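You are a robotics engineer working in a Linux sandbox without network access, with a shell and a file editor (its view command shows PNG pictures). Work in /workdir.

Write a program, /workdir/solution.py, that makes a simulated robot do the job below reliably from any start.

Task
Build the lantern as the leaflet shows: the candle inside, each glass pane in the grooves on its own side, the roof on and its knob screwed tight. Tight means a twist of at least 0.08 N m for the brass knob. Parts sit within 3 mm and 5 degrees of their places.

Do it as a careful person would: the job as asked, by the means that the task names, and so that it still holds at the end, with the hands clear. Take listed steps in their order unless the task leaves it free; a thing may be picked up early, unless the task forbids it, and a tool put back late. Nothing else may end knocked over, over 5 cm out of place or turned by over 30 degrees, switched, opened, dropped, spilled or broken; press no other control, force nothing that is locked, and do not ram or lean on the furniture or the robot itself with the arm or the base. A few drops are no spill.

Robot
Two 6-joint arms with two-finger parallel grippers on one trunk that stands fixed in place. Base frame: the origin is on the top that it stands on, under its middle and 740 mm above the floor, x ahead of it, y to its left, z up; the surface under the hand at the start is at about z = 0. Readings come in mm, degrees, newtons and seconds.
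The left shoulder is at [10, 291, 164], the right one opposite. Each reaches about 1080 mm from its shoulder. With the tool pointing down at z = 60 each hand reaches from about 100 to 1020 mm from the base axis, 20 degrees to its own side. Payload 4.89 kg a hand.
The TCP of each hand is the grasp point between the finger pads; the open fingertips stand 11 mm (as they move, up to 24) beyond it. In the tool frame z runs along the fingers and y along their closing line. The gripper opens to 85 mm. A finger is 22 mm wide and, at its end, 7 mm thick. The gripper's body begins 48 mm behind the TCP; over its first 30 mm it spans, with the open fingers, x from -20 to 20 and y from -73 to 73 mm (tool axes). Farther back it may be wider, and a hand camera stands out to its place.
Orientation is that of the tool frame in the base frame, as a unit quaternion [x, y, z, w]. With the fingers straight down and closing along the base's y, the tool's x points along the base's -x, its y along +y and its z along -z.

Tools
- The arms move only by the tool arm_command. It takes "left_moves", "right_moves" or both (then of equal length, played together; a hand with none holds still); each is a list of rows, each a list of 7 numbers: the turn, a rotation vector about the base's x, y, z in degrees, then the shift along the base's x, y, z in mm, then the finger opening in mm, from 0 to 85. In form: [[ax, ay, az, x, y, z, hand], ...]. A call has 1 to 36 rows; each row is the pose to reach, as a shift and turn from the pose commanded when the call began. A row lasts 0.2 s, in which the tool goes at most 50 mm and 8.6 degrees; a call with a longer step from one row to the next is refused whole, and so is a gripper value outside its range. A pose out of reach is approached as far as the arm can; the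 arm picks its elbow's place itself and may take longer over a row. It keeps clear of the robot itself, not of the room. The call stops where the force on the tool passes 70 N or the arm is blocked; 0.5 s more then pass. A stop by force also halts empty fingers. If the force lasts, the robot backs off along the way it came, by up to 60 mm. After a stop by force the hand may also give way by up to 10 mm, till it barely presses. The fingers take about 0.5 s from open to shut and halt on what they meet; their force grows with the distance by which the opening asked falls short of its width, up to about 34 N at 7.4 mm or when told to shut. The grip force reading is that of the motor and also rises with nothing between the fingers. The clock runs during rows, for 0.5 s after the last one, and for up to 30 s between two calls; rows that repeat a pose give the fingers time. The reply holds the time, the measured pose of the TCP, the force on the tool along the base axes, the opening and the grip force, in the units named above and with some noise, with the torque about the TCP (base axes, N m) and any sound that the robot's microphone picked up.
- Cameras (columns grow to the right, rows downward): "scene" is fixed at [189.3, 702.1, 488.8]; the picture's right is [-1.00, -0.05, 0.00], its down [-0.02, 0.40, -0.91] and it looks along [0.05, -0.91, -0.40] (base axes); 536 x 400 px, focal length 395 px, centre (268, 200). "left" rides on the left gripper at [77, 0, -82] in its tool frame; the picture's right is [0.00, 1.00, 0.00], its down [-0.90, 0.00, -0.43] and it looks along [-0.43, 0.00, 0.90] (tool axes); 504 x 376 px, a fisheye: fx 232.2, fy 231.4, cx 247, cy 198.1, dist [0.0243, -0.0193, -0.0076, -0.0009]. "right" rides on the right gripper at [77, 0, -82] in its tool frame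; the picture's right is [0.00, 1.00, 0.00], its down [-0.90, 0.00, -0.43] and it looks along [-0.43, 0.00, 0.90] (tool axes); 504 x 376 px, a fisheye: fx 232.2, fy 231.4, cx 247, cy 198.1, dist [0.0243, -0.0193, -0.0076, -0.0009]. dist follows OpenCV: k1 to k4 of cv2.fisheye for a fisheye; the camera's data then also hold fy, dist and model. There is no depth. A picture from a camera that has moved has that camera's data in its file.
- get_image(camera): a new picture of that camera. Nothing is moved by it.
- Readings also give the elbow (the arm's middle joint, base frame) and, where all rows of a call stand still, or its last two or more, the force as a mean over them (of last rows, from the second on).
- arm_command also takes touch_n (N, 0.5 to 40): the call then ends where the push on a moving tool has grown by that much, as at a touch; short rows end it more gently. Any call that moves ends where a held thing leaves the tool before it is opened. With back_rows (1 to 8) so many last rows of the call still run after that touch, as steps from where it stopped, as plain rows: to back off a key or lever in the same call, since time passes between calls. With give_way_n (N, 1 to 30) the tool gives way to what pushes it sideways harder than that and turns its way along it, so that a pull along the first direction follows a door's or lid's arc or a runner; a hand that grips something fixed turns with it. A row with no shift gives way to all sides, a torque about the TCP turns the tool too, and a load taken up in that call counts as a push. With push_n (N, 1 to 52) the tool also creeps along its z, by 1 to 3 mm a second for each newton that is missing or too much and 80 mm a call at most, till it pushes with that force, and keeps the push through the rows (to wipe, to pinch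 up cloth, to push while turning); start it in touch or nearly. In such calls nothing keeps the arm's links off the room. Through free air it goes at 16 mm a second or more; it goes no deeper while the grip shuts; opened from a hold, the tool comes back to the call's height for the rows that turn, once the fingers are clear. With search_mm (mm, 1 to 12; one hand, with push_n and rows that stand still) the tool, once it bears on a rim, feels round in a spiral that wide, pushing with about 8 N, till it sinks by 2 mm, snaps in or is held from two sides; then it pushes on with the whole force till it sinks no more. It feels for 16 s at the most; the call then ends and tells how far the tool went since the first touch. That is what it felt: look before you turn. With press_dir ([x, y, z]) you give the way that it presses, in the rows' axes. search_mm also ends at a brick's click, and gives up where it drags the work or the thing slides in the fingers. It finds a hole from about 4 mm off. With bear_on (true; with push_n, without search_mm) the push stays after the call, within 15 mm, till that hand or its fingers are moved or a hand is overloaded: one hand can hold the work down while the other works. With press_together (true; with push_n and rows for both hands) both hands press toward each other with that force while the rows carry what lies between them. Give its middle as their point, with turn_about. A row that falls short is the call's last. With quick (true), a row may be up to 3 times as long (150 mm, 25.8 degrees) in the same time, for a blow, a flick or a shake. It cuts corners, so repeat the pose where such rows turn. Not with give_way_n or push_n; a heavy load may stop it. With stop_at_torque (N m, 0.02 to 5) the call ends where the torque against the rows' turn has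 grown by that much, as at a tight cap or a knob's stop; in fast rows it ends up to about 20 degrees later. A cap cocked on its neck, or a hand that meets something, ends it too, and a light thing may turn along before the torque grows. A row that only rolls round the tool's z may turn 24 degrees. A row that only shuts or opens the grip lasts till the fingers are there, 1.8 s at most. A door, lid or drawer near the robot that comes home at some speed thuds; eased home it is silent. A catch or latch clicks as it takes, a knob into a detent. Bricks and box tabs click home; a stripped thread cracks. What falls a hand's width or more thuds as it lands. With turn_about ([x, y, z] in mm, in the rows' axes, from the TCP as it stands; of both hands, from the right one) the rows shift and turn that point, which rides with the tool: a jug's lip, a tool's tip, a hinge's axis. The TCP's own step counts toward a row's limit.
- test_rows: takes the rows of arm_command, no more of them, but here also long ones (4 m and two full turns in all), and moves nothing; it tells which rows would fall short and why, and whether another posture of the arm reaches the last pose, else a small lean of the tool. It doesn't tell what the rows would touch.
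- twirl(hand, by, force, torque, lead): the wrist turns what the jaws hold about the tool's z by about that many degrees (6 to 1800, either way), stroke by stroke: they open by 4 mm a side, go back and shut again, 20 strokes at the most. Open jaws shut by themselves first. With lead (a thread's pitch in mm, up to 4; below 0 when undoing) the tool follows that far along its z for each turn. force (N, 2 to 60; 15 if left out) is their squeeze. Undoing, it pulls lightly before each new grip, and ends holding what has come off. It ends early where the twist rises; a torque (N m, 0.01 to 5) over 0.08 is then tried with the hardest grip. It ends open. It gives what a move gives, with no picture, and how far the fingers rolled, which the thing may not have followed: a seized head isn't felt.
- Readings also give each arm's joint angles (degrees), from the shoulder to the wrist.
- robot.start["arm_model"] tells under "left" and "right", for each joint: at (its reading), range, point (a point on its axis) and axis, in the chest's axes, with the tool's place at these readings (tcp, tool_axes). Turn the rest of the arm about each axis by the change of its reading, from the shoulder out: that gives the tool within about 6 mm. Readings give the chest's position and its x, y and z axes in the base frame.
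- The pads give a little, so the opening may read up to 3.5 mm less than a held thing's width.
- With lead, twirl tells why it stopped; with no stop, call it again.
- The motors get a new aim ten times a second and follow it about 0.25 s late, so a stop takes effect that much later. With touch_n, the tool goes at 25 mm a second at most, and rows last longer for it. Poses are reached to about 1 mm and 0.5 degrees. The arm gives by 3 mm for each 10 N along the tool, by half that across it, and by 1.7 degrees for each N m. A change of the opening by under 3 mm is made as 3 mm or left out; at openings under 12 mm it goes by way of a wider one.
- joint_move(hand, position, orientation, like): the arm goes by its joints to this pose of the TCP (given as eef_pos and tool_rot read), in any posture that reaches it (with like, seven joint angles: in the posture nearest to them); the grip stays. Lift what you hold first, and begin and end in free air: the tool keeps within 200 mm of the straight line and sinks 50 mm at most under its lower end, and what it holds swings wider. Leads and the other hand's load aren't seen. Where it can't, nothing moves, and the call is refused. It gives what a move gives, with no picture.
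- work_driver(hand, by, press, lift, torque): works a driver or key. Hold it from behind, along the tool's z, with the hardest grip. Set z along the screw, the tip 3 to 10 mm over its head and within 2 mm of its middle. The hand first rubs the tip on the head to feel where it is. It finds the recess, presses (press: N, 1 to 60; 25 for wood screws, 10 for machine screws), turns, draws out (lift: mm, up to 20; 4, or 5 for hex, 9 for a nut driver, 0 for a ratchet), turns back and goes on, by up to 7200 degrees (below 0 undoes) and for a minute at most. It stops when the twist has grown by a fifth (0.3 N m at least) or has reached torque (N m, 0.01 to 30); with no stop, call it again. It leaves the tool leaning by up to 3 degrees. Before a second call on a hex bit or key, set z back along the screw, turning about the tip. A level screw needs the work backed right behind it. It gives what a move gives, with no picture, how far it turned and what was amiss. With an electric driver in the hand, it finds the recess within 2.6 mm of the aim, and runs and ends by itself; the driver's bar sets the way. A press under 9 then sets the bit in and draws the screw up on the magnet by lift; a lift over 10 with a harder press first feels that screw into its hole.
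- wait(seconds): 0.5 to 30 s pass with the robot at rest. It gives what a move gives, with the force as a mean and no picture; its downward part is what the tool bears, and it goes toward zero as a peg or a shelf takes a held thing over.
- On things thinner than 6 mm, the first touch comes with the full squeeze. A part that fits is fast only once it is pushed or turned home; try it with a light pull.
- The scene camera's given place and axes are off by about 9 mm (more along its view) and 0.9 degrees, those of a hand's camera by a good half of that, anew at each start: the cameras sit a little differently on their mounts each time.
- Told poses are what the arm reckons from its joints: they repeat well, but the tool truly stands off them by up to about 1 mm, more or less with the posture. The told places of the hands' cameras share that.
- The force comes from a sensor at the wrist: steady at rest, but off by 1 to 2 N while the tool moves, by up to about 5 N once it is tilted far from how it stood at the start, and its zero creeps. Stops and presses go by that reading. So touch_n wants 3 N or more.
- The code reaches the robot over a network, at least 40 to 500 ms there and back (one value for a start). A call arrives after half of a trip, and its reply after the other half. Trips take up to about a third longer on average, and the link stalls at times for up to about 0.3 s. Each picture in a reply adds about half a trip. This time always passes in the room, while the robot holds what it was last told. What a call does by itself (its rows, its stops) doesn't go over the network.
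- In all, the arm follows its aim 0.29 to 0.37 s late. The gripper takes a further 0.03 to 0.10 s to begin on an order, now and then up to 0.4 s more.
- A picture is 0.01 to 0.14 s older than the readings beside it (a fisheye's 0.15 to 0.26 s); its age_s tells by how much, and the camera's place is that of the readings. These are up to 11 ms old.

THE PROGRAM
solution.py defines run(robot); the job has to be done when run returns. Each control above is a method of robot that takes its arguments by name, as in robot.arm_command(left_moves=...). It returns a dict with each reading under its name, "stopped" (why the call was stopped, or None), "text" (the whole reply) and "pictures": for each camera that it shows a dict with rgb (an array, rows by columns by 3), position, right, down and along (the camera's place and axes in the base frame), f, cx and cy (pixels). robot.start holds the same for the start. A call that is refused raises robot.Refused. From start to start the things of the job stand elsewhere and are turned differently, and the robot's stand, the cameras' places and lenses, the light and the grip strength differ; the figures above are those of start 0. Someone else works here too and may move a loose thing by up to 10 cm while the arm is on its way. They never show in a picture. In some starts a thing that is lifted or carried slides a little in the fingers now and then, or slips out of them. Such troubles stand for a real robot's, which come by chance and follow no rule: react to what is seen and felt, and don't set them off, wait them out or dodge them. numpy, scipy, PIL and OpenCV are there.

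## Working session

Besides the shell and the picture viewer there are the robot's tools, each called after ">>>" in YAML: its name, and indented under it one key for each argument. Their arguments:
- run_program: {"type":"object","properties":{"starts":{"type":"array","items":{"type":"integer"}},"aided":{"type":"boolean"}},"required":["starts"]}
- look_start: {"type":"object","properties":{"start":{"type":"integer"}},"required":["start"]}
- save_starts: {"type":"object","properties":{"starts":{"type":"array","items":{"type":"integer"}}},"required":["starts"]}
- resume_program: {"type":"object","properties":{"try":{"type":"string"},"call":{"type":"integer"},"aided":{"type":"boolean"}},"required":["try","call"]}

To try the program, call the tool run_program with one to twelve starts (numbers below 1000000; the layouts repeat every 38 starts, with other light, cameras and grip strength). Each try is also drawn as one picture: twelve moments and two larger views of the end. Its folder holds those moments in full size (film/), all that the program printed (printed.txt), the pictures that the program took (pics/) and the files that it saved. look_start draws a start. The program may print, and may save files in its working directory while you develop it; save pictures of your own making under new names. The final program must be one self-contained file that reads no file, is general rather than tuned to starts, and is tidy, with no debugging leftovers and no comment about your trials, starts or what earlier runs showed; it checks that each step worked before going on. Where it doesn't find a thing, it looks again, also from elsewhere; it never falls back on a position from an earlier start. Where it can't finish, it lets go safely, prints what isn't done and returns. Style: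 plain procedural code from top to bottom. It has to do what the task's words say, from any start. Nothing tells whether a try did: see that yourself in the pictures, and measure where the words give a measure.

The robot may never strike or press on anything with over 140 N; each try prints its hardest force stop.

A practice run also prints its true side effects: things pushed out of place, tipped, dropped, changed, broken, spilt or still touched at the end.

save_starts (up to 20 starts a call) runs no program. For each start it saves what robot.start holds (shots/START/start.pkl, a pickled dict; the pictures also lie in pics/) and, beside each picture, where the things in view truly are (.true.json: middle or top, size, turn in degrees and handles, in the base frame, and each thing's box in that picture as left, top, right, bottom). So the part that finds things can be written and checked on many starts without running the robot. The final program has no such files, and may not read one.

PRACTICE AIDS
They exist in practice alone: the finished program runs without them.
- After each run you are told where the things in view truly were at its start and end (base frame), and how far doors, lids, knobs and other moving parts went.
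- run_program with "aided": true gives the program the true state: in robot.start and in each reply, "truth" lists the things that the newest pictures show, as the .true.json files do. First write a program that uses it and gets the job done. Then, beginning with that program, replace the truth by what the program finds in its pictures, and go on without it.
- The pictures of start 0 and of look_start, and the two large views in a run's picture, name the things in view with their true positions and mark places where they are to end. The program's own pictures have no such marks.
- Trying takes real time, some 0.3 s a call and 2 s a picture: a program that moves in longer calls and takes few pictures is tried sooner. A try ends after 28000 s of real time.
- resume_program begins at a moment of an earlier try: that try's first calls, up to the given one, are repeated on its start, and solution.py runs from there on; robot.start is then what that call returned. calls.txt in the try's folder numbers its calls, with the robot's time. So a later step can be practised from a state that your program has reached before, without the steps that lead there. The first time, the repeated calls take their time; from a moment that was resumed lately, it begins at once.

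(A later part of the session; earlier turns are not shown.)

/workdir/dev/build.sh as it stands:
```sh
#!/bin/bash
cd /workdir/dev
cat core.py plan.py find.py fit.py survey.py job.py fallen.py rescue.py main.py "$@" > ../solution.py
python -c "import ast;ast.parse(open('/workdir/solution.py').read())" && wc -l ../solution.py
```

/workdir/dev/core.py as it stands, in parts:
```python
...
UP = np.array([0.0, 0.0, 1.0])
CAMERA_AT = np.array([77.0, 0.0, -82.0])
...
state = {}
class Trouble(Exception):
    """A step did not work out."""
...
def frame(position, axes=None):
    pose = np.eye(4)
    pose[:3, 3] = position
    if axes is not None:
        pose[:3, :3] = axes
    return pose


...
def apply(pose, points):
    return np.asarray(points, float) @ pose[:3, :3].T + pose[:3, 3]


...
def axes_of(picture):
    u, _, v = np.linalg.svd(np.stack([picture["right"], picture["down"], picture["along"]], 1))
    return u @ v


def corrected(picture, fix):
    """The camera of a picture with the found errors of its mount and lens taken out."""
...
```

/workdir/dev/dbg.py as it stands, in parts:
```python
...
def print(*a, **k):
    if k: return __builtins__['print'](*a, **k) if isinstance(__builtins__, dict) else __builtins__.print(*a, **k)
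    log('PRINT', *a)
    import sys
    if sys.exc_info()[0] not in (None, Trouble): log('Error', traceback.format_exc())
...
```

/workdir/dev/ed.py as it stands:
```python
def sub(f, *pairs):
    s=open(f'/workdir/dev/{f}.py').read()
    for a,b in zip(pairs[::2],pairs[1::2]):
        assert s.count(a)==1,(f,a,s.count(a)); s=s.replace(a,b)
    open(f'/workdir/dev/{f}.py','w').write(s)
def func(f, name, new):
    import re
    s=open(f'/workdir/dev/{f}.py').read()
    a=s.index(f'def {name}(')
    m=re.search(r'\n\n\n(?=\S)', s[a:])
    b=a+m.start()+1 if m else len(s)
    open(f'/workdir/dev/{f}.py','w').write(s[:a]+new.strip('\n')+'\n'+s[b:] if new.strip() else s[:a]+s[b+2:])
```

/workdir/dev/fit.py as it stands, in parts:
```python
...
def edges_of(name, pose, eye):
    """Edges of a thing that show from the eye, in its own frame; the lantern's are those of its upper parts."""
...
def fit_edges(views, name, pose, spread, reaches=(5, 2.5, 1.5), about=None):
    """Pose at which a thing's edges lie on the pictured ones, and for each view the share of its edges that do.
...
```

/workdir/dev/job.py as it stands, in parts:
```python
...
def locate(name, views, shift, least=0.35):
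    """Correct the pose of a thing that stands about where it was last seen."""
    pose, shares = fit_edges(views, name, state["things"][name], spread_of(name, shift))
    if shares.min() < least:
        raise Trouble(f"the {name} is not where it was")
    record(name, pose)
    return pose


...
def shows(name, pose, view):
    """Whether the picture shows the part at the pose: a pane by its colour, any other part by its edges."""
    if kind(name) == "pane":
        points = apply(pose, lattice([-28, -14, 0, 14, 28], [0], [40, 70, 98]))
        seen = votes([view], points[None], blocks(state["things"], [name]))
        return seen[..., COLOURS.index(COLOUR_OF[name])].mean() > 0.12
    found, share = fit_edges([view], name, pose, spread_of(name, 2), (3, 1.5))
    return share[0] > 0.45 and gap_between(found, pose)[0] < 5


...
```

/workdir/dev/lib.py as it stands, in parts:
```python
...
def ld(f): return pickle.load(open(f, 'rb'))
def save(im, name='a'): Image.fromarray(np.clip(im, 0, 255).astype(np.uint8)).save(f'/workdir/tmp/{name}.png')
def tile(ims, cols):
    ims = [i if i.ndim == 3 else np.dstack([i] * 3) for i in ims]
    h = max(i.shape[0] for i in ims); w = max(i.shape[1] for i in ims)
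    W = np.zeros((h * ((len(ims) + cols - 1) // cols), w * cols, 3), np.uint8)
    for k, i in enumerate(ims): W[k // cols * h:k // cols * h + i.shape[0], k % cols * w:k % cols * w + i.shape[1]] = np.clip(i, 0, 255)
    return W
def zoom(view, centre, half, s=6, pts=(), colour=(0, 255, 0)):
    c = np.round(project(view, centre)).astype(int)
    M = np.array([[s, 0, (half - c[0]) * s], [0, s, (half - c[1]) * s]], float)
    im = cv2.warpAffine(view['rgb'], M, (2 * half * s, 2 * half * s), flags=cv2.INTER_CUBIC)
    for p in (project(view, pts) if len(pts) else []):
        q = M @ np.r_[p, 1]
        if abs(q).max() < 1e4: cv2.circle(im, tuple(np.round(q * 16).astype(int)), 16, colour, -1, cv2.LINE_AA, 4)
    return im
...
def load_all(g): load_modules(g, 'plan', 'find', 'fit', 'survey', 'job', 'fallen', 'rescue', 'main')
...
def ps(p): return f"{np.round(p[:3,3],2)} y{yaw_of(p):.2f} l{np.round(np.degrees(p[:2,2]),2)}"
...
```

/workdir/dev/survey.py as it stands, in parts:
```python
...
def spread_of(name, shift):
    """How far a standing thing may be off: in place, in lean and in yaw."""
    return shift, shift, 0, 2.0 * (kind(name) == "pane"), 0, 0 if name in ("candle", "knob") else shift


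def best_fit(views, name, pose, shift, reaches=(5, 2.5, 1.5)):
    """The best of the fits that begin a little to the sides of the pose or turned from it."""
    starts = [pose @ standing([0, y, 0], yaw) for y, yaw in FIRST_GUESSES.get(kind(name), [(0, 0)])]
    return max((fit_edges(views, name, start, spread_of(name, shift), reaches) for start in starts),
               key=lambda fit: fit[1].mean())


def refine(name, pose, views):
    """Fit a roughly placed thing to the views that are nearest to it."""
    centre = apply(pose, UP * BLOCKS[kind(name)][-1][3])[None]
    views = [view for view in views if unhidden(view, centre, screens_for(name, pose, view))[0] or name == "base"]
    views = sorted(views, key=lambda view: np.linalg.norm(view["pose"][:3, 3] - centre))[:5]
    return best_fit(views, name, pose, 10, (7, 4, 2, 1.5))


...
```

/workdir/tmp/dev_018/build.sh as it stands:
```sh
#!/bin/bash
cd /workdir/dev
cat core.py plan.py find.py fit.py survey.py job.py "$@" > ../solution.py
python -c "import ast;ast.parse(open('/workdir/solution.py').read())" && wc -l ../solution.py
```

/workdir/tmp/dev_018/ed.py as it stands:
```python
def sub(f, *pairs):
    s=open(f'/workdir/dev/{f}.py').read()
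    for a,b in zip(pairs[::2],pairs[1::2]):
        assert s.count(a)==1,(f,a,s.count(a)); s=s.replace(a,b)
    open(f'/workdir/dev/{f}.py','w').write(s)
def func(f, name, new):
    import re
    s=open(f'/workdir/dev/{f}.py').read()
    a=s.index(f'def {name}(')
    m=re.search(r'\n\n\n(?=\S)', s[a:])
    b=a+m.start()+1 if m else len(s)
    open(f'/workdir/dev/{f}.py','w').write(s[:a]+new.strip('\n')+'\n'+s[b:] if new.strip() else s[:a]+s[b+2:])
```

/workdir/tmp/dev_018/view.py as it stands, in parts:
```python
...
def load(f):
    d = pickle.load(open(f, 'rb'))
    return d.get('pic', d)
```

```bash
cd /workdir/dev; cat fallen.py rescue.py
```

```text
# ---------------------------------------------------------------- finding a part that has fallen

WAIST = {"candle": 8, "post": 65, "pane": 54, "roof": 41, "knob": 15.5}
PIECES = {"post": [BODIES["post"]], "pane": [BODIES["pane"]], "candle": [BODIES["candle"][::3]],
          "roof": [np.r_[BODIES["roof"], ring(14, 30)], np.r_[ring(14, 30), ring(14, 52)]],
          "knob": [np.r_[ring(6.7, 0, 12), ring(6.7, 10, 12)], np.r_[ring(6.7, 6.5, 12), BODIES["knob"][36::3]]]}


def waist_of(name, pose):
    return pose @ frame(UP * WAIST[kind(name)])


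def tilt_of(pose):
    return float(np.degrees(np.arccos(np.clip(pose[2, 2], -1, 1))))


def rolled_level(name, pose):
    """The pose of a lying part, turned about its own axis till its x is level and its y points up."""
    axes = spin(heading(pose[:3, 2]) + 90) @ turn([tilt_of(pose), 0, 0])
    return frame(waist_of(name, pose)[:3, 3], axes) @ frame(-UP * WAIST[kind(name)])


def spot_fallen(name, views):
    """Where the part's colour shows, for a post also the way in which it lies, and how well it shows."""
    if kind(name) == "post":
        lines = [np.linspace([-half, 0, low], [half, 0, high], 5)
                 for half, low, high in ((54, 14, 14), (54, 38, 38), (54, 14, 46), (44, 22, 86), (30, 22, 118))]
        shapes = [(line, np.r_[line[::2] + [0, 26, 0], line[::2] - [0, 26, 0]],
                   range(0, 360 if np.ptp(line[:, 2]) else 180, 6))
                  for line in lines]
    else:
        radius = {"pane": 34, "roof": 45, "candle": 10, "knob": 6}[kind(name)]
        shapes = [(ring(radius, z), ring(2 * radius + 12, z), [0]) for z in (14, 30)]
    if kind(name) == "pane":
        shapes.append((lattice([-33, 0, 33], [0], [30, 70]), lattice([-75, 75], [0], [50]), range(0, 180, 10)))
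    colour = COLOUR_OF[name]
    grid = survey_grid(views, vec(340, -20, 0), vec(380, 640), 4, blocks(state["things"], [name]))
    matches = [(*best_match(grid, [(colour, 1, inner), (colour, -0.7, outer)], yaws, robot_places()), inner[:, 2].mean())
               for inner, outer, yaws in shapes]
    pose, score, height = max(matches, key=lambda match: match[1])
    return at_level(pose, height), score


def paint(canvas, view, pieces, pose, value):
    """Fill the silhouettes of convex pieces."""
    for piece in pieces:
        pixels = np.round(8 * project(view, apply(pose, piece))).astype(np.int32)
        cv2.fillConvexPoly(canvas, cv2.convexHull(pixels), value, shift=3)
    return canvas


def gain_map(name, view):
    """For each pixel, what speaks for or against the part being there; nothing does where other parts are."""
    likeness = colour_maps(view)[..., COLOURS.index(COLOUR_OF[name])]
    pixels = np.dstack(np.indices(likeness.shape)[::-1])
    gain = ((likeness - 0.4) * unhidden(view, on_level(view, pixels, 10), STAND)).astype(np.float32)
    for other, pose in state["things"].items():
        if other in PARTS and other != name:
            paint(gain, view, PIECES[kind(other)], pose, 0)
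    return gain


def search_pose(name, views, spot):
    """The pose near the spot in which the part covers most of its colour, by drawing ever closer guesses."""
    random, gains = np.random.default_rng(0), [gain_map(name, view) for view in views]
    scatter = np.ptp(np.concatenate(PIECES[kind(name)]), axis=0).max() / 20

    def rated(pose):
        if kind(name) == "post" and lean_of(pose) > 40:
            pose = rolled_level(name, pose)
        lowest = apply(pose, np.concatenate(PIECES[kind(name)]))[:, 2].min()
        pose = shifted(pose, UP * (-lowest if lowest < 12 else 21 - lowest if lowest < 32 else 0))
        pieces = [body_of(name, pose)] if kind(name) == "post" else PIECES[kind(name)]
        masks = [paint(np.zeros(gain.shape, np.uint8), view, pieces, pose, 1) for view, gain in zip(views, gains)]
        return sum(cv2.mean(gain, mask)[0] * cv2.countNonZero(mask) for gain, mask in zip(gains, masks)), pose

    turns = [*Rotation.random(300, random).as_matrix(), *(turn(random.normal(0, 8, 3)) for _ in range(30)),
             *(turn(random.normal(0, 8, 3)) @ turn([0, 90, 0]) @ spin(90) for _ in range(70))]
    guesses = [rated(spot @ frame(random.normal(0, scatter, 3), axes) @ frame(-UP * WAIST[kind(name)])) for axes in turns]
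    for size in np.geomspace(1, 0.05, 14):
        guesses = sorted(guesses, key=lambda guess: -guess[0])[:12]
        guesses += [rated(moved(pose, waist_of(name, pose), random.normal(0, 1.6 * scatter * size, 3),
                                random.normal(0, 25 * size, 3)))
                    for _, pose in guesses for _ in range(14)]
    return max(guesses, key=lambda guess: guess[0])[1]


def groove_line(name, face, view, heights):
    """Along the face of a post that looks along x: above zero where the view shows a groove, below where it shows none."""
    strip = apply(face, lattice([8], np.linspace(-6, 6, 25), heights).reshape(25, -1, 3))
    eye = apply(np.linalg.inv(face), view["pose"][:3, 3])
    seen = unhidden(view, strip[12], blocks(state["things"], [name]))
    if eye[0] < 0.6 * abs(eye[1]) or seen[50:-50].sum() < 25:
        return 0 * heights
    light = gaussian_filter1d(sample(np.log(view["rgb"].astype(np.float32).mean(2) + 6), project(view, strip)), 1.5)
    line = (np.minimum(light[:-12], light[12:]) - light[6:-6]).max(0)
    depth = np.median(line[50:-50][seen[50:-50]])
    return (np.clip(line, 0, depth) - depth / 2) * seen * (depth > 0.17)


def ends_evidence(name, pose, views):
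    """How much speaks for a post's top being where the pose has it, and how far along itself the post has to shift.

    Its grooves run out at its top and end short of its foot.
    """
    heights = np.arange(-30, 161)
    groove = sum(groove_line(name, pose @ standing([0, 0, 0], yaw), view, heights)
                 for view in views for yaw in range(0, 360, 90))
    line = apply(pose, lattice([-5, 5], [8], heights)).reshape(2, -1, 3)
    wood = votes(views, line, blocks(state["things"], [name]))[..., COLOURS.index("walnut")].mean(0)
    wood -= np.median(wood) / 2
    matches = [max((groove[first + k:first + k + 113].sum() + wood[30 + k:160 + k].sum() - 0.01 * k * k, k)
                   for k in range(-15, 16))
               for first in (47, 30)]
    return (matches[0][0] - matches[1][0]) / 8, max(matches)[1]


def top_evidence(name, pose, view):
    """How much the view speaks for the part's top being where the pose has it.

    A pane has its white blossom above the middle; a candle has its amber flame in the middle of its top.
    """
    if kind(name) == "pane":
        points = [apply(pose, lattice(range(-12, 13, 4), [0], heights)) for heights in (range(62, 75, 3), range(34, 47, 3))]
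        upper, lower = votes([view], np.array(points), [])[..., COLOURS.index("white")].mean(1)
        return upper - lower
    eye = apply(np.linalg.inv(pose), view["pose"][:3, 3])
    facing = np.round(eye[2] / np.linalg.norm(eye))
    warmth = np.log(view["rgb"].astype(np.float32) + 10) @ np.float32([1, 0, -1])
    middle, rim = sample(warmth, project(view, apply(pose, [ring(radius, 16 * (facing > 0)) for radius in (1.5, 12)])))
    return (np.median(middle) - np.median(rim) - 0.3) * facing


def hole_depth(pose, view):
    """How much darker than its rim the middle of a standing knob is from above, as it is with the thread up."""
    top = standing(waist_of("knob", pose)[:3, 3])
    light = np.log(view["rgb"].astype(np.float32).mean(2) + 10)
    middle, rim = sample(light, project(view, apply(top, [ring(1.5, 15), ring(5.5, 15)])))
    return np.median(rim) - np.median(middle)


def right_way_up(name, pose, views):
    """The pose, turned end over end if the pictures say so; None if they do not tell top from foot."""
    if name == "roof":
        return pose
    if kind(name) == "post":
        evidence, shift = ends_evidence(name, pose, views)
        pose = pose @ frame(shift * UP)
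    else:
        evidence = sum(top_evidence(name, pose, view) for view in views)
    if abs(evidence) < 0.3:
        return None
    return pose if evidence > 0 else moved(pose, waist_of(name, pose), [0, 0, 0], [0, 180, 0])


def side_look(hand, name, direction, view):
    """A pose of the tool, as low as may be, from which its camera sees the whole part from that direction."""
    pose = state["things"][name]
    middle, ends = waist_of(name, pose)[:3, 3], apply(pose, lattice([-6, 6], [0], np.linspace(0, 2 * WAIST[kind(name)], 7)))
    for height, slant, aside, yaw in lattice((60, 95, 130, 190), (0.9, 0.6), (0, 25, -25), (0, 85, -85, 45, -45)):
        eye = middle + spin(direction) @ vec(slant * (height + 70), aside, 0)
        goal = pointing_down(at_height(eye, height), direction + 180 + yaw) @ frame([-CAMERA_AT[0], 0, 0])
        seen = {**view, "pose": goal @ np.linalg.inv(view["tool"]) @ view["pose"], "tool": goal}
        if unhidden(seen, ends, blocks(state["things"], [name])).all():
            if clearance(hand, [shifted(goal, rise * UP) for rise in (0, 40, 80, 130)], 85).min() > 10:
                return goal
    return None


def examine(name, spot):
    """Look at the spot from above and from two sides; returns the part's pose, how well it fits, and the views."""
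    rounds = [[pointing_down(at_height(spot[:3, 3] + offset, 195), yaw) for yaw in (0, 60, -60, 120, -120)]
              for offset in ring(70, 0, 3)]
    hand = state["hand"] = max(HANDS, key=lambda hand: sum(min(clearance(hand, poses, 85).max(), 60) for poses in rounds))
    views = []
    for poses in rounds:
        if clearance(hand, poses, 85).max() > 0:
            travel(hand, roomiest(hand, poses), gap=85)
            views.append(look(hand))
    if not views:
        raise Trouble(f"no arm can get at the {name}")
    pose = state["things"][name] = search_pose(name, views, spot)
    spot = standing(waist_of(name, pose)[:3, 3], heading(pose[:3, 2]))
    for side in {"candle": (0, 180), "knob": (90, 210, 330)}.get(name, (90, -90)):
        goal = side_look(hand, name, yaw_of(spot) + side, views[0])
        if goal is not None:
            travel(hand, goal)
            views.append(look(hand))
    pose = search_pose(name, views, spot)
    spread = (3, 3, 3, 5, 5, 5 * (kind(name) in ("pane", "roof") or lean_of(pose) < 40))
    return *fit_edges(views, name, pose, spread, (4, 2.5, 1.5), waist_of(name, pose)), views

# ---------------------------------------------------------------- picking up a part that has fallen

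SIDE_WIDTH = {"candle": 37, "post": 16, "pane": 82}
SIDE_HEIGHTS = {"candle": [-5], "post": [65, 45, 25], "pane": [54, 40, 26]}
SIDE_DEPTH = {"candle": 15, "post": 17, "pane": 11}
RESTING = {"candle": 19, "post": 8, "pane": 1.5}


def laid(name, pose):
    """The pose of a lying part with its x made level and its y up, and flat on the table if it nearly is."""
    middle = waist_of(name, pose)[:3, 3]
    if abs(90 - tilt_of(pose)) < 6 and middle[2] < RESTING[kind(name)] + 5:
        axes = spin(heading(pose[:3, 2])) @ turn([0, 90, 0])
        pose = frame(at_height(middle, RESTING[kind(name)]), axes) @ frame(-UP * WAIST[kind(name)])
    return rolled_level(name, pose)


def side_grips(name):
    """Poses of the tool, in the frame of a laid part, at which it holds the part with its camera toward the foot."""
    return [frame([0, SIDE_DEPTH[kind(name)], height], spin(-90) @ turn([0, 90, 0])) for height in SIDE_HEIGHTS[kind(name)]]


def pick_room(hand, name, goal, gap):
    """Room for the hand on its way along its own z to the goal; little if the tool leans far."""
    poses = [goal @ frame(-back * UP) for back in (3, 25, 55)]
    poses += [raised(poses[-1], height) for height in (140, travel_height(60))]
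    return min(clearance(hand, poses, gap, [name]).min(), 50 - tilt_of(goal @ frame([0, 0, 0], DOWN)), 12)


def pushes_along(body, shift):
    """Poses of the shut fingers behind a body, on the table or on a low support; each with its stroke and a cost."""
    way, middle = shift / np.linalg.norm(shift), body.mean(0)
    across = np.cross(UP, way)
    for aside in (0, 24, -24) if np.ptp(body @ across) > 60 else (0,):
        lane = body[np.abs((body - middle) @ across - aside) < 9]
        if len(lane):
            rear = lane[np.argmin(lane @ way)]
            for back, floor, yaw in lattice((15, 26), (0, 22) if rear[2] > 21 else (0,), range(0, 360, 45)):
                tips = at_height(middle + aside * across + ((rear - middle) @ way - back) * way, floor + 4)
                for lean, toward in ((0, 0), (26, 0), (26, 55), (26, -55), (30, 90), (30, -90)):
                    pose = frame(tips + 0.15 * lean * UP,
                                 turn(lean * spin(toward) @ across) @ spin(heading(way) + yaw) @ DOWN)
                    yield pose @ frame(-24 * UP), shift + (back - 10) * way, 0.1 * (abs(aside) + lean)


def push_free(name, pose):
    """Push the part with the shut fingers, past what stands around it, to where it has more room."""
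    x, y, low, high = BLOCKS[kind(name)][0]
    body = apply(pose, lattice(np.linspace(-x, x, 2 + x // 6), np.linspace(-y, y, 2 + y // 6), np.linspace(low, high, 12)))
    obstacles = blocks(state["things"], [name]) + STAND

    def room(points):
        return from_blocks(np.c_[points, np.zeros(len(points))][:, None], obstacles)

    def merit(shift):
        rubbing = sum(np.maximum(np.minimum(room(body), 5) - room(body + t * shift), 0).mean() for t in (0.1, 0.3, 0.6, 1))
        return np.minimum(room((body + shift) * [1, 1, 0] + 5 * UP), 35).mean() - 15 * rubbing

    ways = []
    for rank, shift in enumerate(sorted(np.r_[ring(50, 0, 24), ring(25, 0, 12)], key=merit, reverse=True)[:20]):
        if ways and rank >= 8:
            break
        pushes, worth = list(pushes_along(body, shift)), merit(shift)
        down = [shifted(start @ frame(-min(rise, 45) * UP), max(0, rise - 45) * UP)
                for start, _, _ in pushes for rise in (0, 20, 45, 130)]
        along = [shifted(start, t * push) for start, push, _ in pushes for t in (0.35, 0.7, 1)]
        for hand in HANDS:
            spaces = np.minimum(clearance(hand, down, 0).reshape(-1, 4).min(1),
                                clearance(hand, along, 0, [name]).reshape(-1, 3).min(1))
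            ways += [(worth + 0.5 * min(space, 6) - cost - turn_cost(start, state[hand]["aim"]), hand, start, push)
                     for space, (start, push, cost) in zip(spaces, pushes) if space > 1]
    if not ways:
        raise Trouble(f"no arm can get at the {name}")
    _, hand, start, push = max(ways, key=lambda way: way[0])
    state["hand"] = hand
    travel(hand, start @ frame(-45 * UP), gap=0)
    if move(hand, start, *steps_between(start, shifted(start, -9 * UP), 1), step=3, touch_n=3.5):
        go(hand, shifted(state[hand]["aim"], 0.8 * UP))
    move(hand, shifted(state[hand]["aim"], push), step=4, touch_n=8)
    go(hand, shifted(state[hand]["aim"], -0.1 * push), shifted(state[hand]["aim"], 50 * UP - 0.1 * push), step=10)


def pick_up(name, pose, views):
    """Grip a part that leans by its top and one that lies by its sides; returns whether there was room for that."""
    lying, gap = tilt_of(pose) > 40, OPENING[kind(name)]
    width, grips = WIDTH[kind(name)], [grip for _, grip in grips_of(name)]
    offers = dict.fromkeys(HANDS, [])
    if lying:
        if name == "roof" or kind(name) == "pane" and abs(pose[2, 0]) > 0.12:
            return False
        straight = [grip for cost, grip in grips_of(name) if cost == 0]
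        offers = {hand: [(best_place(OTHER[hand], name, grip, places_of(name))[0], grip) for grip in straight]
                  for hand in HANDS}
        width, grips = SIDE_WIDTH[kind(name)], side_grips(name)
        gap, pose = min(85, width + 12), laid(name, pose)
    ways = []
    for hand in HANDS:
        for grip in grips:
            placing = max(merit for merit, _ in offers[hand]) if lying else best_place(hand, name, grip, places_of(name))[0]
            room = pick_room(hand, name, pose @ grip, gap)
            if room > 1.5 and all(gap_between(pose @ grip, failed)[0] > 8 for failed in state["failed grips"]):
                ways.append((room + min(placing, 8) + 0.1 * grip[2, 3] + (hand == state["hand"]), hand, grip))
    if not ways:
        return False
    _, hand, grip = max(ways, key=lambda way: way[0])
    state["hand"] = hand
    travel(hand, pose @ grip @ frame(-55 * UP), gap=gap)
    views = [look(hand)]
    pose = fit_edges(views, name, pose, (2, 0.3, 2, 0.2, 2, 0) if lying else (2, 2, 0.3, 0.2, 0.2, 2),
                     (3, 1.5), waist_of(name, pose))[0]
    goal = pose @ grip
    state["failed grips"].append(goal)
    settle(hand, goal @ frame(-12 * UP), np.zeros(3), 0.5)
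    if move(hand, state[hand]["aim"] @ frame(UP * (12 + 6 * lying)), step=1, touch_n=4) and kind(name) != "pane":
        go(hand, state[hand]["aim"] @ frame(-2.5 * UP))
    move(hand, gap=width - 9 if width > 60 else 0, rest=2)
    deeper = (np.linalg.inv(goal) @ tool_pose(hand))[2, 3]
    state[hand]["held"] = {"name": name, "grip": grip @ frame(deeper * UP), "from": state[hand]["aim"], "width": width,
                           "by top": not lying, "offers": offers[hand]}
    state["things"].pop(name)
    check_hold(hand)
    go(hand, shifted(state[hand]["aim"], 30 * UP), step=5)
    check_hold(hand)
    state["failed grips"].clear()
    return True


def leaning(point, toward, lean, yaw):
    """The tool with the point between its fingertips, leaning toward a heading and closing across that."""
    return standing(point, toward) @ frame([0, 0, 0], turn([0, lean, 0])) @ pointing_down(17 * UP, yaw)


def turn_over(pose):
    """Grip the fallen knob with the tool leaning toward its top and set it down in the open, leaning the other way.

    Returns whether there was room for that.
    """
    head, tilt, gap = apply(pose, 14 * UP), tilt_of(pose), OPENING["knob"]
    towards = range(0, 360, 30) if tilt > 160 else [heading(pose[:3, 2])]
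    ways = [(pick_room(hand, "knob", leaning(head, toward, lean, yaw), gap), hand, toward, lean, yaw)
            for hand, toward, lean, yaw in product(HANDS, towards, (28, 14, 0), (180, 0))]
    room, hand, toward, lean, yaw = max(
        ways, key=lambda way: min(way[0], 6) * 8 + way[3] + way[4] / 12 + (way[1] == state["hand"]))
    if room < 1.5:
        return False
    goal, state["hand"] = leaning(head, toward, lean, yaw), hand
    spots = level_grid(vec(350, 100 * SIDE[hand]), vec(90, 240), 30, 14).reshape(-1, 3)
    openness = from_blocks(np.c_[spots, 0 * spots[:, 0]][:, None], blocks(state["things"], ["knob"]) + STAND)
    spots = spots[np.argsort(openness)[-12:]]
    ends = [(back, leaning(spot, toward, max(lean - tilt, -back), yaw))
            for back, spot, toward in product((55, 38), spots, range(0, 360, 45))]
    rooms = clearance(hand, [shifted(end, rise * UP) for _, end in ends for rise in (0, 100, 240)],
                      gap, ["knob"]).reshape(-1, 3).min(1)
    end = ends[np.argmax([8 * min(room, 8) + back - turn_cost(end, goal) for room, (back, end) in zip(rooms, ends)])][1]
    travel(hand, goal @ frame(-55 * UP), gap=gap)
    settle(hand, goal @ frame(-20 * UP), np.zeros(3), 0.6)
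    go(hand, state[hand]["aim"] @ frame(20 * UP), step=3, touch_n=5)
    go(hand, gap=0, rest=2)
    state[hand]["held"] = {"name": "knob", "grip": np.linalg.inv(state["things"].pop("knob")) @ goal, "from": end,
                           "width": WIDTH["knob"], "by top": False}
    check_hold(hand)
    set_down(hand)
    return True


def hand_over(giver):
    """Hold the part upright for the other hand, which takes it by its top."""
    things, taker, held = state["things"], OTHER[giver], state[giver]["held"]
    name = held["name"]
    travel(giver, pointing_down([380, 0, 350], -30 * SIDE[giver]))
    go(giver, state[giver]["aim"] @ frame([0, 0, 0], turn([0, -90, 0])))
    check_hold(giver)
    things[name] = tool_pose(giver) @ np.linalg.inv(held["grip"])

    def best_offer():
        rooms = clearance(taker, [things[name] @ grip for _, grip in held["offers"]], OPENING[kind(name)], [name])
        return things[name] @ held["offers"][np.argmax(np.minimum(rooms, 12) + [merit for merit, _ in held["offers"]])][1]

    for _ in range(2):
        pose, goal = approach(taker, name, np.linalg.inv(things[name]) @ best_offer())
        if gap_between(goal, best_offer())[1] < 45:
            break
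    grasp(taker, name, pose, goal, frame(at_height(held["from"][:3, 3], GRIP_HEIGHT[kind(name)]), goal[:3, :3]))
    check_hold(taker)
    let_go(giver)
    state["hand"] = taker
    go(giver, state[giver]["aim"] @ frame(-70 * UP), step=15)
    make_way_for(taker)
    things.pop(name)
    look_at_load(taker, JUST_GRIPPED)


def check_place(name, place):
    """Look from close by whether a part has dropped into its place."""
    base = state["things"]["base"]
    _, hand, grip = max(((best_place(hand, name, grip, [place])[0] - cost, hand, grip)
                         for hand in HANDS for cost, grip in grips_of(name)), key=lambda way: way[0])
    state["hand"] = hand
    go(hand, gap=OPENING[kind(name)])
    confirm(hand, name, place, shifted(base @ place @ grip, 52 * UP))


def recover(name):
    """Find a part that may have fallen, and pick it up unless it stands upright."""
    things = state["things"]
    spot, score = spot_fallen(name, state["views"])
    if score < 0.5 and name in things:
        if kind(name) == "post":
            return state["doubtful"].discard(name)
        spot = waist_of(name, things[name])
    elif score < 0.38:
        place = max(places_of(name), key=lambda place: mark_score(name, things["base"] @ place, state["views"]))
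        if kind(name) == "post" or mark_score(name, things["base"] @ place, state["views"]) < 0.2:
            raise Trouble(f"the {name} is not to be seen")
        return check_place(name, place)
    things.pop(name, None)
    pose, shares, views = examine(name, spot)
    things[name] = pose
    for place in places_of(name) if kind(name) in ("candle", "pane") and lean_of(pose) < 4 else []:
        if gap_between(waist_of(name, pose), waist_of(name, things["base"] @ place))[0] < 3.5:
            return check_place(name, place)
    guess = standing(waist_of(name, pose)[:3, 3], heading(pose[:3, 1]) - 90)
    upright, upright_shares = stand_on_table_or_holder(name, guess, views)
    if name == "knob":
        least = 0.35 if lean_of(pose) < 42 and np.median([hole_depth(pose, view) for view in views]) < 0.4 else np.inf
    else:
        least = 0.35 if lean_of(pose) < 6 else max(0.6, shares.mean())
    if upright_shares.mean() > least:
        state["doubtful"].discard(name)
        return record(name, upright)
    if shares.mean() < 0.25:
        raise Trouble(f"cannot make out how the {name} lies")
    if name == "knob" and turn_over(pose):
        raise Trouble("the knob had to be turned over")
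    righted = None if name == "knob" else right_way_up(name, pose, views)
    if righted is None or not pick_up(name, righted, views):
        push_free(name, pose)
        raise Trouble(f"the {name} had to be pushed into the open")
```

```bash
cd /workdir/dev; cat main.py; cat t.py; cat lib.py; cat s.sh seg.sh
```

```text
# ---------------------------------------------------------------- the job

def begin(robot):
    state.update({"robot": robot, "reply": robot.start, "things": {}, "built": {}, "failed grips": [],
                  "handled": set(), "doubtful": set(), "hand": "right", "tight": False})
    for hand in HANDS:
        pose = tool_pose(hand)
        state[hand] = {"aim": pose, "gap": 85.0, "fix": np.zeros(12), "held": None,
                       "mount": axes_of(robot.start["pictures"][hand]).T @ pose[:3, :3],
                       "shoulder": vec(*robot.start["arm_model"][hand]["point"][0]) + robot.start["chest position"]}


def take_stock(name, attempt):
    """After a mishap: go up and find everything anew. A part that is still held by its top is kept for two more tries."""
    order("wait", seconds=1.0)
    state["doubtful"] = state["handled"] & {name}
    for hand in HANDS:
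        if state[hand]["held"] and not holds(hand):
            let_go(hand)
    for hand in HANDS:
        if state[hand]["held"]:
            state["things"].pop(name, None)
            if not state[hand]["held"]["by top"] or attempt % 3 == 2:
                set_down(hand)
    hand = state["hand"]
    views = overview(hand, attempt)
    if not state[hand]["held"]:
        views += overview(OTHER[hand], attempt)
    if not find_all(views):
        raise Trouble("the base is not to be seen")


def next_part():
    return next((name for name in PARTS if name not in state["built"]), "knob")


def work_on(name):
    """Do what is next to do for the part."""
    held = state[state["hand"]]["held"]
    if held and not held["by top"]:
        hand_over(state["hand"])
    elif held:
        put(state["hand"])
    elif name in state["built"]:
        tighten(state["hand"])
    elif name in state["doubtful"] or name not in state["things"]:
        recover(name)
    else:
        take(name)


def build():
    """Put the parts in, one by one; after a mishap look round and go on from how things are then."""
    mishaps, sure = dict.fromkeys(PARTS, 0), True
    while not state["tight"] and mishaps[next_part()] < 12:
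        name = next_part()
        try:
            if sure:
                work_on(name)
            else:
                take_stock(name, mishaps[name] - 1)
            sure = True
        except Exception as trouble:
            print(f"At the {name}: {trouble}.")
            mishaps[name] += 1
            sure = False


def withdraw():
    """Set down what is still held, on the spot if there is no way back, and take the hand out of the way."""
    for hand in HANDS:
        try:
            if state[hand]["held"]:
                set_down(hand)
        except Trouble:
            move(hand, at_level(state[hand]["aim"], 20), step=5, touch_n=4)
            let_go(hand)
            go(hand, shifted(state[hand]["aim"], 60 * UP), step=15)
    travel(state["hand"], parked(state["hand"]))


def run(robot):
    begin(robot)
    try:
        first_survey()
        build()
        withdraw()
    except Exception as trouble:
        print(f"Stopped: {trouble}.")
    missing = [name for name in PARTS if name not in state["built"]]
    if missing:
        print("Not done: these parts are not in the lantern:", ", ".join(missing))
    print("The lantern is built and its knob is tight." if state["tight"] else "Not done: the knob is not screwed tight.")
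from lib import *
load_all(globals())
import re
def cleanview(run,n,hand,gap):
    pic=json.load(open(f'/workdir/runs/{run}/pics/{n}_{hand}.json'))
    pic={k:(np.array(v) if isinstance(v,list) else v) for k,v in pic.items()}
    pic['rgb']=np.array(Image.open(f'/workdir/runs/{run}/pics/{n}_{hand}.png').convert('RGB'))
    ax=axes_of(pic)@state[hand]['mount']; tool=frame(pic['position']-ax@CAMERA_AT,ax)
    return {**corrected(pic,state[hand]['fix']),'tool':tool,'gap':gap,'load':{}}
last=max(int(re.findall(r'state(\d+)',f)[0]) for f in glob.glob('/workdir/runs/067_start311/state*'))
state.update(ld(f'/workdir/runs/067_start311/state{last}.pkl'))
v=cleanview('066_start311','516','left',42.6)
b=fit_edges([v],'base',state['things']['base'],spread_of('base',2))
print(ps(b[0]),b[1]); record('base',b[0])
ims=[]
for z in (184,186,188):
    p=state['things']['knob']=state['things']['base']@standing(z*UP)
    for sp,re_ in ((spread_of('knob',2),(3,1.5)),((2,2,2,0,0,0),(3,1.5)),((2,2,2,0,0,0),(5,2.5,1.5)),((2,2,2,5,5,0),(5,2.5,1.5))):
        f,s=fit_edges([v],'knob',p,sp,re_); print(z,sp,ps(f),s)
    e=edges_of('knob',p,v['pose'][:3,3]); ims.append(zoom(v,apply(p,13*UP),35,7,apply(p,e[:,0])))
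sh=shade_of('knob',p,v); ims.append(zoom({**v,'rgb':np.dstack([np.clip(200+sh*130,0,255).astype(np.uint8)]*3)},apply(p,13*UP),35,7))
save(tile(ims,4))
import sys, pickle, json, glob
sys.path.insert(0, '/workdir/dev')
from core import *
from PIL import Image
np.set_printoptions(suppress=True, linewidth=200, precision=2)
def ld(f): return pickle.load(open(f, 'rb'))
def save(im, name='a'): Image.fromarray(np.clip(im, 0, 255).astype(np.uint8)).save(f'/workdir/tmp/{name}.png')
def tile(ims, cols):
    ims = [i if i.ndim == 3 else np.dstack([i] * 3) for i in ims]
    h = max(i.shape[0] for i in ims); w = max(i.shape[1] for i in ims)
    W = np.zeros((h * ((len(ims) + cols - 1) // cols), w * cols, 3), np.uint8)
    for k, i in enumerate(ims): W[k // cols * h:k // cols * h + i.shape[0], k % cols * w:k % cols * w + i.shape[1]] = np.clip(i, 0, 255)
    return W
def zoom(view, centre, half, s=6, pts=(), colour=(0, 255, 0)):
    c = np.round(project(view, centre)).astype(int)
    M = np.array([[s, 0, (half - c[0]) * s], [0, s, (half - c[1]) * s]], float)
    im = cv2.warpAffine(view['rgb'], M, (2 * half * s, 2 * half * s), flags=cv2.INTER_CUBIC)
    for p in (project(view, pts) if len(pts) else []):
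        q = M @ np.r_[p, 1]
        if abs(q).max() < 1e4: cv2.circle(im, tuple(np.round(q * 16).astype(int)), 16, colour, -1, cv2.LINE_AA, 4)
    return im
def things(s):
    seen = {}
    for f in glob.glob(f'/workdir/shots/{s}/pics/*.true.json'):
        d = json.load(open(f))
        for t in (d if isinstance(d, list) else d.get('things', d)):
            seen[(t['name'], tuple(t['centre']))] = t
    return [t for k, t in sorted(seen.items())]
def load_modules(g, *names):
    for f in names: exec(open(f'/workdir/dev/{f}.py').read(), g)
def fitpic(k=0, half=None, s=None, size=400):
    views, seen, pose, values = state['last_fit']
    view, pts, pix, nrm = seen[k]
    m = project(view, apply(pose, pts)); c = (m.min(0) + m.max(0)) / 2
    half = half or np.ptp(m, axis=0).max() / 2 + 8; s = size / 2 / half
    M = np.array([[s, 0, (half - c[0]) * s], [0, s, (half - c[1]) * s]], float)
    im = cv2.warpAffine(view['rgb'], M, (size, size), flags=cv2.INTER_CUBIC)
    for P, col in ((pix, (255, 0, 255)), (m, (0, 255, 0))):
        for p in P: cv2.circle(im, tuple(np.round(M @ np.r_[p, 1] * 16).astype(int)), 10, col, -1, cv2.LINE_AA, 4)
    return im
def load_all(g): load_modules(g, 'plan', 'find', 'fit', 'survey', 'job', 'fallen', 'rescue', 'main')
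def lv(run, n):
    v = ld(f'/workdir/runs/{run}/v{n:03d}.pkl'); state.update(v.pop('state')); return v
def ps(p): return f"{np.round(p[:3,3],2)} y{yaw_of(p):.2f} l{np.round(np.degrees(p[:2,2]),2)}"
def gam(im, g=0.65): return 255 * (np.clip(im, 0, 255) / 255.) ** g
#!/bin/bash
/workdir/dev/sum.sh $1 "STOP arm|PRINT |ODD|crash|Error|missing \[.+\]" ${2:-150} ${3:-12} | grep -v "head pan" | sed 's/PRINT The lantern is built and its knob is tight./OK/' | tr '\n' '~' | sed -E 's/~\[([0-9]+)\] OK/ OK@\1/g' | tr '~' '\n'
#!/bin/bash
# seg.sh RUN START fromcall tocall [width]
awk -v a=$3 -v b=$4 '{n=substr($1,2)+0; if(n>=a&&n<=b)print}' /workdir/runs/$1_start$2/log.txt | grep -vE "${X:-found |FIND|STOCK|weight|ODD|plan |  fit base|missing}" | sed -E 's/ +/ /g; s/ T\[[^]]*\]//' | cut -c1-${5:-175}
```

```bash
cd /workdir/dev; export PYTHONPATH=.:$PYTHONPATH; python - <<'E'
from ed import *
sub('job','''    found, share = fit_edges([view], name, pose, spread_of(name, 2), (3, 1.5))
    return share''','''    spread, reaches = ((2, 2, 1.5, 0, 0, 0), (5, 2.5, 1.5)) if name == "knob" else (spread_of(name, 2), (3, 1.5))
    found, share = fit_edges([view], name, pose, spread, reaches)
    return share''')
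E
sed -n 351,360p job.py; ./build.sh; ls ../runs/066_start310 ../runs/067_start310 | head -60; cat ../runs/066_start310/printed.txt; cat ../runs/066_start306/printed.txt | head; ls ../runs/066_start310/pics | grep png | tr '\n' ' '
```

```text
def shows(name, pose, view):
    """Whether the picture shows the part at the pose: a pane by its colour, any other part by its edges."""
    if kind(name) == "pane":
        points = apply(pose, lattice([-28, -14, 0, 14, 28], [0], [40, 70, 98]))
        seen = votes([view], points[None], blocks(state["things"], [name]))
        return seen[..., COLOURS.index(COLOUR_OF[name])].mean() > 0.12
    spread, reaches = ((2, 2, 1.5, 0, 0, 0), (5, 2.5, 1.5)) if name == "knob" else (spread_of(name, 2), (3, 1.5))
    found, share = fit_edges([view], name, pose, spread, reaches)
    return share[0] > 0.45 and gap_between(found, pose)[0] < 5

1911 ../solution.py
../runs/066_start310:
calls.txt
film
film.png
pics
printed.txt
solution.py

../runs/067_start310:
calls.txt
film
film.png
log.txt
pics
printed.txt
solution.py
state102.pkl
state142.pkl
state179.pkl
state214.pkl
state260.pkl
state302.pkl
state344.pkl
state391.pkl
state435.pkl
state472.pkl
state68.pkl
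v001.pkl
v002.pkl
v003.pkl
v004.pkl
v005.pkl
v006.pkl
v007.pkl
v008.pkl
v009.pkl
v010.pkl
v011.pkl
v012.pkl
v013.pkl
v014.pkl
v015.pkl
v016.pkl
v017.pkl
v018.pkl
v019.pkl
v020.pkl
v021.pkl
v022.pkl
v023.pkl
v024.pkl
v025.pkl
v026.pkl
v027.pkl
v028.pkl
v029.pkl
v030.pkl
v031.pkl
v032.pkl
v033.pkl
At the yellow pane: the yellow pane is not where it was.
At the yellow pane: the yellow pane is not where it was.
The lantern is built and its knob is tight.
At the roof: the base is not where it was.
At the knob: the left arm stopped: stopped in row 5 (left hand): the held thing left the tool; the commanded pose is now the measured one.
At the knob: no arm can get at the knob.
At the knob: no free way for the left arm.
At the knob: no free way for the left arm.
At the knob: no free way for the left arm.
At the knob: no free way for the left arm.
At the knob: no free way for the left arm.
At the knob: no free way for the left arm.
At the knob: no free way for the left arm.
000_left.png 000_right.png 000_scene.png 007_left.png 011_left.png 015_left.png 018_left.png 022_left.png 027_right.png 031_right.png 035_right.png 038_right.png 042_right.png 047_right.png 052_right.png 057_right.png 061_right.png 069_left.png 074_left.png 078_left.png 083_left.png 088_left.png 093_left.png 100_left.png 105_left.png 110_left.png 126_left.png 130_left.png 135_left.png 143_left.png 151_left.png 155_left.png 166_left.png 171_left.png 175_left.png 185_left.png 193_left.png 197_left.png 214_left.png 218_left.png 222_left.png 229_left.png 236_left.png 241_left.png 253_left.png 257_left.png 261_left.png 266_left.png 270_left.png 276_left.png 284_left.png 288_left.png 304_left.png 308_left.png 313_left.png 320_left.png 326_left.png 331_left.png 345_left.png 349_left.png 353_left.png 358_left.png 363_left.png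 367_left.png 371_left.png 377_right.png 382_right.png 386_right.png 390_right.png 395_right.png 399_right.png 404_right.png 408_right.png 412_right.png 416_right.png 423_left.png 427_left.png 431_left.png 435_left.png 440_left.png 444_left.png 450_left.png 456_left.png 460_left.png 467_left.png 471_left.png 488_left.png 494_right.png 498_right.png 504_right.png 511_right.png 515_right.png 534_right.png 538_right.png 542_right.png 548_right.png 554_right.png 558_right.png 577_right.png 581_right.png 586_right.png 592_right.png 597_right.png 601_right.png 609_right.png 613_right.png 617_right.png 626_right.png 631_right.png 635_right.png 649_right.png 653_right.png 665_right.png 680_right.png 
```

```bash
cd /workdir/dev; export PYTHONPATH=.:$PYTHONPATH; cat > t.py <<'E'
from lib import *
load_all(globals())
import re
def cleanview(run,n,hand,gap):
    pic=json.load(open(f'/workdir/runs/{run}/pics/{n}_{hand}.json'))
    pic={k:(np.array(v) if isinstance(v,list) else v) for k,v in pic.items()}
    pic['rgb']=np.array(Image.open(f'/workdir/runs/{run}/pics/{n}_{hand}.png').convert('RGB'))
    ax=axes_of(pic)@state[hand]['mount']; tool=frame(pic['position']-ax@CAMERA_AT,ax)
    return {**corrected(pic,state[hand]['fix']),'tool':tool,'gap':gap,'load':{}}
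E
cat > t9.py <<'E'
exec(open('t.py').read())
state.update(ld('/workdir/runs/067_start310/state302.pkl'))
print(list(state['built']), ps(state['things']['yellow pane']))
name='yellow pane'; ims=[]
for a,b,h in (('349','353','left'),('395','399','right'),('440','444','left')):
    vs=[cleanview('066_start310',a,h,24),cleanview('066_start310',b,h,24)]
    p=refine(name,state['things'][name],vs[:1]); print('first',ps(p[0]),p[1])
    p2=best_fit(vs,name,p[0],4); print('both',ps(p2[0]),p2[1])
    p3=fit_edges(vs,name,p2[0],spread_of(name,2)); print('loc',ps(p3[0]),p3[1])
    for v in vs:
        e=edges_of(name,p3[0],v['pose'][:3,3])
        ims.append(zoom(v,apply(p3[0],70*UP),110,2,apply(p3[0],e[::6,0])))
save(tile(ims[::2]+ims[1::2],3))
E
python t9.py; grep -n "yellow" ../runs/067_start310/log.txt | cut -c1-200 | head -20
```

```text
['candle', 'post 1', 'post 2', 'post 3', 'post 4', 'red pane'] [288.16 333.7    6.  ] y96.14 l[-1.27 -0.11]
first [289.48 337.81   6.04] y96.87 l[-2.31 -0.29] [0.73]
both [291.57 337.41   6.12] y97.88 l[-2.09 -0.26] [0.49 0.75]
loc [291.15 337.37   6.1 ] y97.75 l[-1.88 -0.23] [0.54 0.65]
first [289.96 334.16   6.04] y97.23 l[-2.78 -0.37] [0.74]
both [287.92 334.08   5.94] y97.29 l[-0.53 -0.08] [0.33 0.7 ]
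loc [288.27 334.18   5.94] y97.11 l[-0.67 -0.1 ] [0.35 0.72]
first [289.08 335.28   6.02] y97.09 l[-1.74 -0.19] [0.78]
both [288.52 335.62   6.01] y97.43 l[-0.74 -0.06] [0.36 0.79]
loc [288.51 335.62   6.01] y97.46 l[-0.72 -0.06] [0.36 0.8 ]
7:[68]   found yellow pane score 0.70 moved 2.3 q0.73 [288.16 333.7    6.  ] y96.14 l[-1.27 -0.11] | err [-2.  -2.4 -0. ] yaw -0.9 tilt 2
151:[260]   plan yellow pane 11.5 left lean 0
154:[260]   plan yellow pane 11.5 left lean 0
157:[260]   plan yellow pane 11.5 left lean 0
160:[260]   plan yellow pane 11.5 left lean 0
183:[302] TAKE yellow pane cpu 72
184:[302]   plan yellow pane 11.5 left lean 0
185:[306]   found yellow pane score 0.81 moved 3.2 q0.73 [288.69 336.83   6.02] y96.51 l[-1.86 -0.18] | err [-2.1  0.7 -0. ] yaw -0.5 tilt 2
186:[306]   fit yellow pane v[57] s2 q[0.73] d[ 0.02 -0.08 -0.  ] r[-0.05  0.    0.02] [288.77 336.86   6.02] y96.53 l[-1.9  -0.18] | err [-2.   0.7 -0. ] yaw -0.5 tilt 2
187:[310]   fit yellow pane v[57, 58] s4 q[0.44 0.55] d[-0.53 -1.66 -0.  ] r[-0.44 -0.    0.35] [290.47 336.52   6.08] y96.89 l[-2.35 -0.24] | err [-0.7  0.3  0. ] yaw -0.1 tilt 2
188:[310]   fit yellow pane v[57, 58] s4 q[0.51 0.16] d[-0.32 -1.55  0.  ] r[ 0.53 -0.   -3.94] [286.37 336.26   5.94] y92.59 l[-1.38 -0.14] | err [-3.9  0.1 -0.1] yaw -4.4 tilt 2
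189:[310]   fit yellow pane v[57, 58] s4 q[0.52 0.69] d[-0.65  1.93  0.  ] r[-0.01 -0.    1.42] [290.89 336.45   6.09] y97.96 l[-1.91 -0.18] | err [0.1 0.3 0.1] yaw 1.0 tilt 2
190:[310]   fit yellow pane v[57, 58] s4 q[0.49 0.66] d[-0.5  -0.84 -0.  ] r[ 0.56  0.   -4.31] [289.69 336.55   6.05] y98.22 l[-1.36 -0.08] | err [-0.6  0.5  0. ] yaw 1.2 tilt 2
191:[310]   fit yellow pane v[57, 58] s4 q[0.67 0.43] d[-0.3  -1.71 -0.  ] r[-0.84 -0.    5.76] [290.48 336.57   6.08] y96.29 l[-2.74 -0.23] | err [-1.1  0.4  0. ] yaw -0.7 tilt 2
192:[310]   fit yellow pane v[57, 58] s2 q[0.56 0.68] d[0.08 0.59 0.  ] r[0.31 0.   0.07] [290.3  336.45   6.07] y98.02 l[-1.61 -0.14] | err [-0.2  0.3  0. ] yaw 1.0 tilt 2
194:[316]   ends yellow pane v59 d[0. 0.] pitch 0.0 | err [-0.6  0.1  0. ] yaw 0.3 tilt 0
197:[322]   ends yellow pane v60 d[-0.1 -0.4] pitch 0.1 | err [ 0.5 -0.1 -0.5] yaw -0.2 tilt 0
199:[326]   ends yellow pane v61 d[ 0.1 -0. ] pitch -0.1 | err [ 0.2 -0.5 -0.7] yaw -0.2 tilt 0
203:[338]   peck yellow pane off [-0.4 -0.7] -> above -0.6 l t559.7 p[314.3, 11.2, 116.1] F[0.2, -0.2, 0.6] T[0.04, 0.05, -0.03] gap 2.7
204:[344]   shows yellow pane True 0.5704099821746881
```

View /workdir/tmp/a.png

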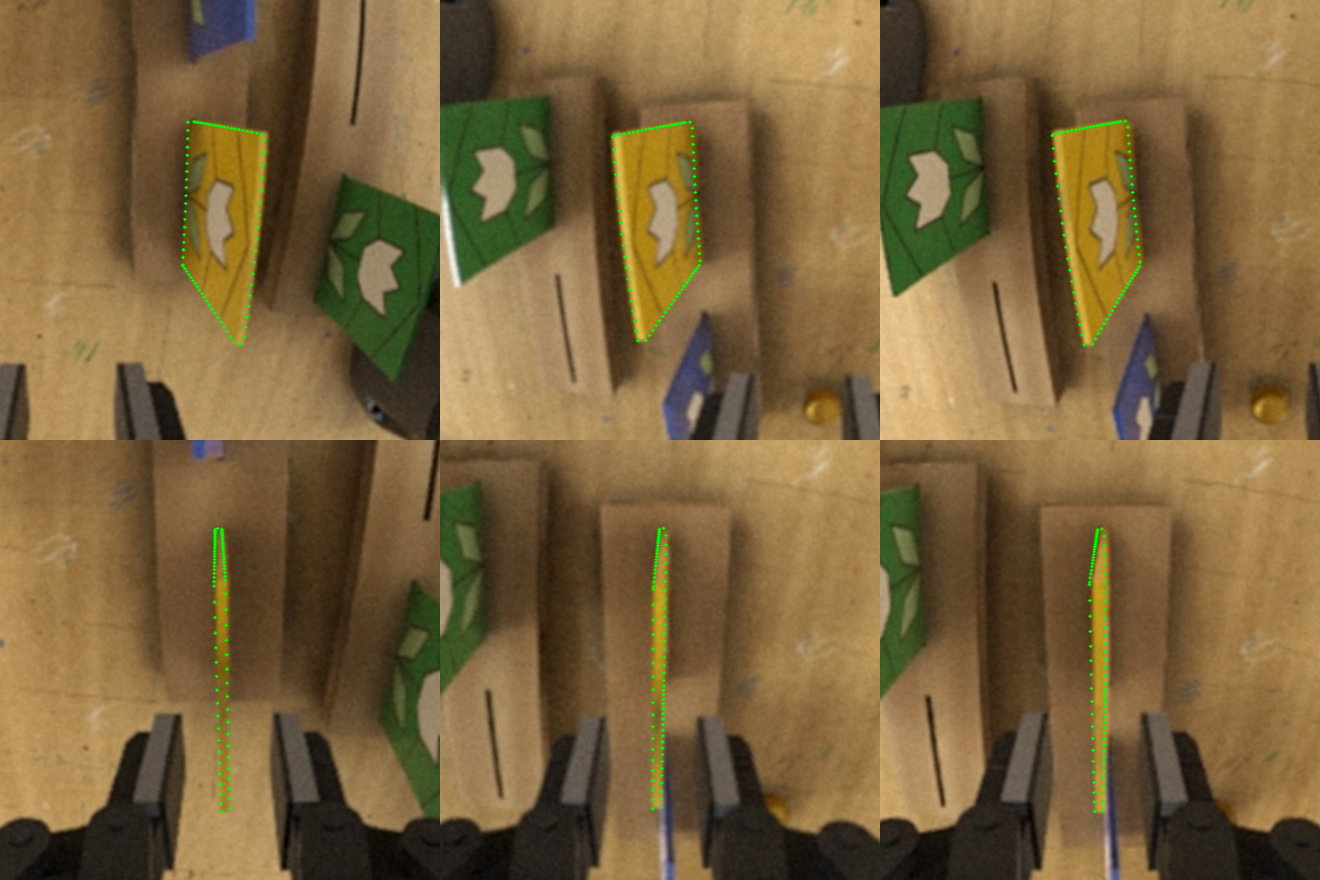

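```bash
cd /workdir/dev; export PYTHONPATH=.:$PYTHONPATH; python - <<'E'
from ed import *
sub('job','''    if shares.min() < least:
        raise Trouble(f"the {name} is not where it was")''','''    if shares[-1] < least or shares[0] < 0.6 * least:
        raise Trouble(f"the {name} is not where it was")''')
E
ls ../runs/066_start306/pics | grep png | tr '\n' ' ' | cut -c800-1500; sed -n 455,500p ../runs/066_start306/calls.txt | cut -c1-140; ls ../runs/067_start306/*state*
```

```text
 348_right.png 354_right.png 360_right.png 365_right.png 380_right.png 384_right.png 388_right.png 394_right.png 401_right.png 405_right.png 424_right.png 428_right.png 432_right.png 438_right.png 445_right.png 449_right.png 462_right.png 468_left.png 472_left.png 478_left.png 484_left.png 489_left.png 493_left.png 497_left.png 501_left.png 505_left.png 509_left.png 518_left.png 522_left.png 526_left.png 532_left.png 540_left.png 545_left.png 549_left.png 553_left.png 559_right.png 563_right.png 567_right.png 571_right.png 578_left.png 582_left.png 586_left.png 590_left.png 594_left.png 599_left.png 604_left.png 608_left.png 612_left.png 616_left.png 622_right.png 626_right.png 631_right.png 
455 756.6 s get_image
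456 763.4 s arm_command
457 765.5 s arm_command
458 766.6 s wait
459 766.6 s get_image
460 768.1 s arm_command
461 770.1 s arm_command
462 771.1 s wait
463 771.2 s get_image
464 772.4 s arm_command
465 773.5 s arm_command
466 778.1 s arm_command
467 779.6 s arm_command
468 781.4 s arm_command
469 782.5 s arm_command
470 783.6 s wait
471 783.6 s get_image
472 785.0 s arm_command
473 787.9 s arm_command
474 789.0 s wait
475 789.0 s get_image
476 790.2 s arm_command
477 792.5 s arm_command
478 793.6 s wait
479 793.7 s get_image
480 794.9 s arm_command
481 796.0 s wait
482 798.8 s arm_command
483 800.5 s arm_command
484 801.6 s wait
485 801.6 s get_image
486 803.9 s arm_command
487 805.5 s arm_command
488 807.1 s wait
489 808.6 s arm_command
490 809.9 s arm_command
491 812.9 s arm_command
492 813.9 s wait
493 814.0 s get_image
494 815.1 s arm_command
495 817.8 s arm_command
496 818.9 s wait
497 818.9 s get_image
498 820.0 s arm_command
499 822.0 s arm_command
500 823.0 s wait
../runs/067_start306/state105.pkl
../runs/067_start306/state149.pkl
../runs/067_start306/state189.pkl
../runs/067_start306/state229.pkl
../runs/067_start306/state269.pkl
../runs/067_start306/state313.pkl
../runs/067_start306/state355.pkl
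../runs/067_start306/state392.pkl
../runs/067_start306/state431.pkl
../runs/067_start306/state466.pkl
../runs/067_start306/state68.pkl
```

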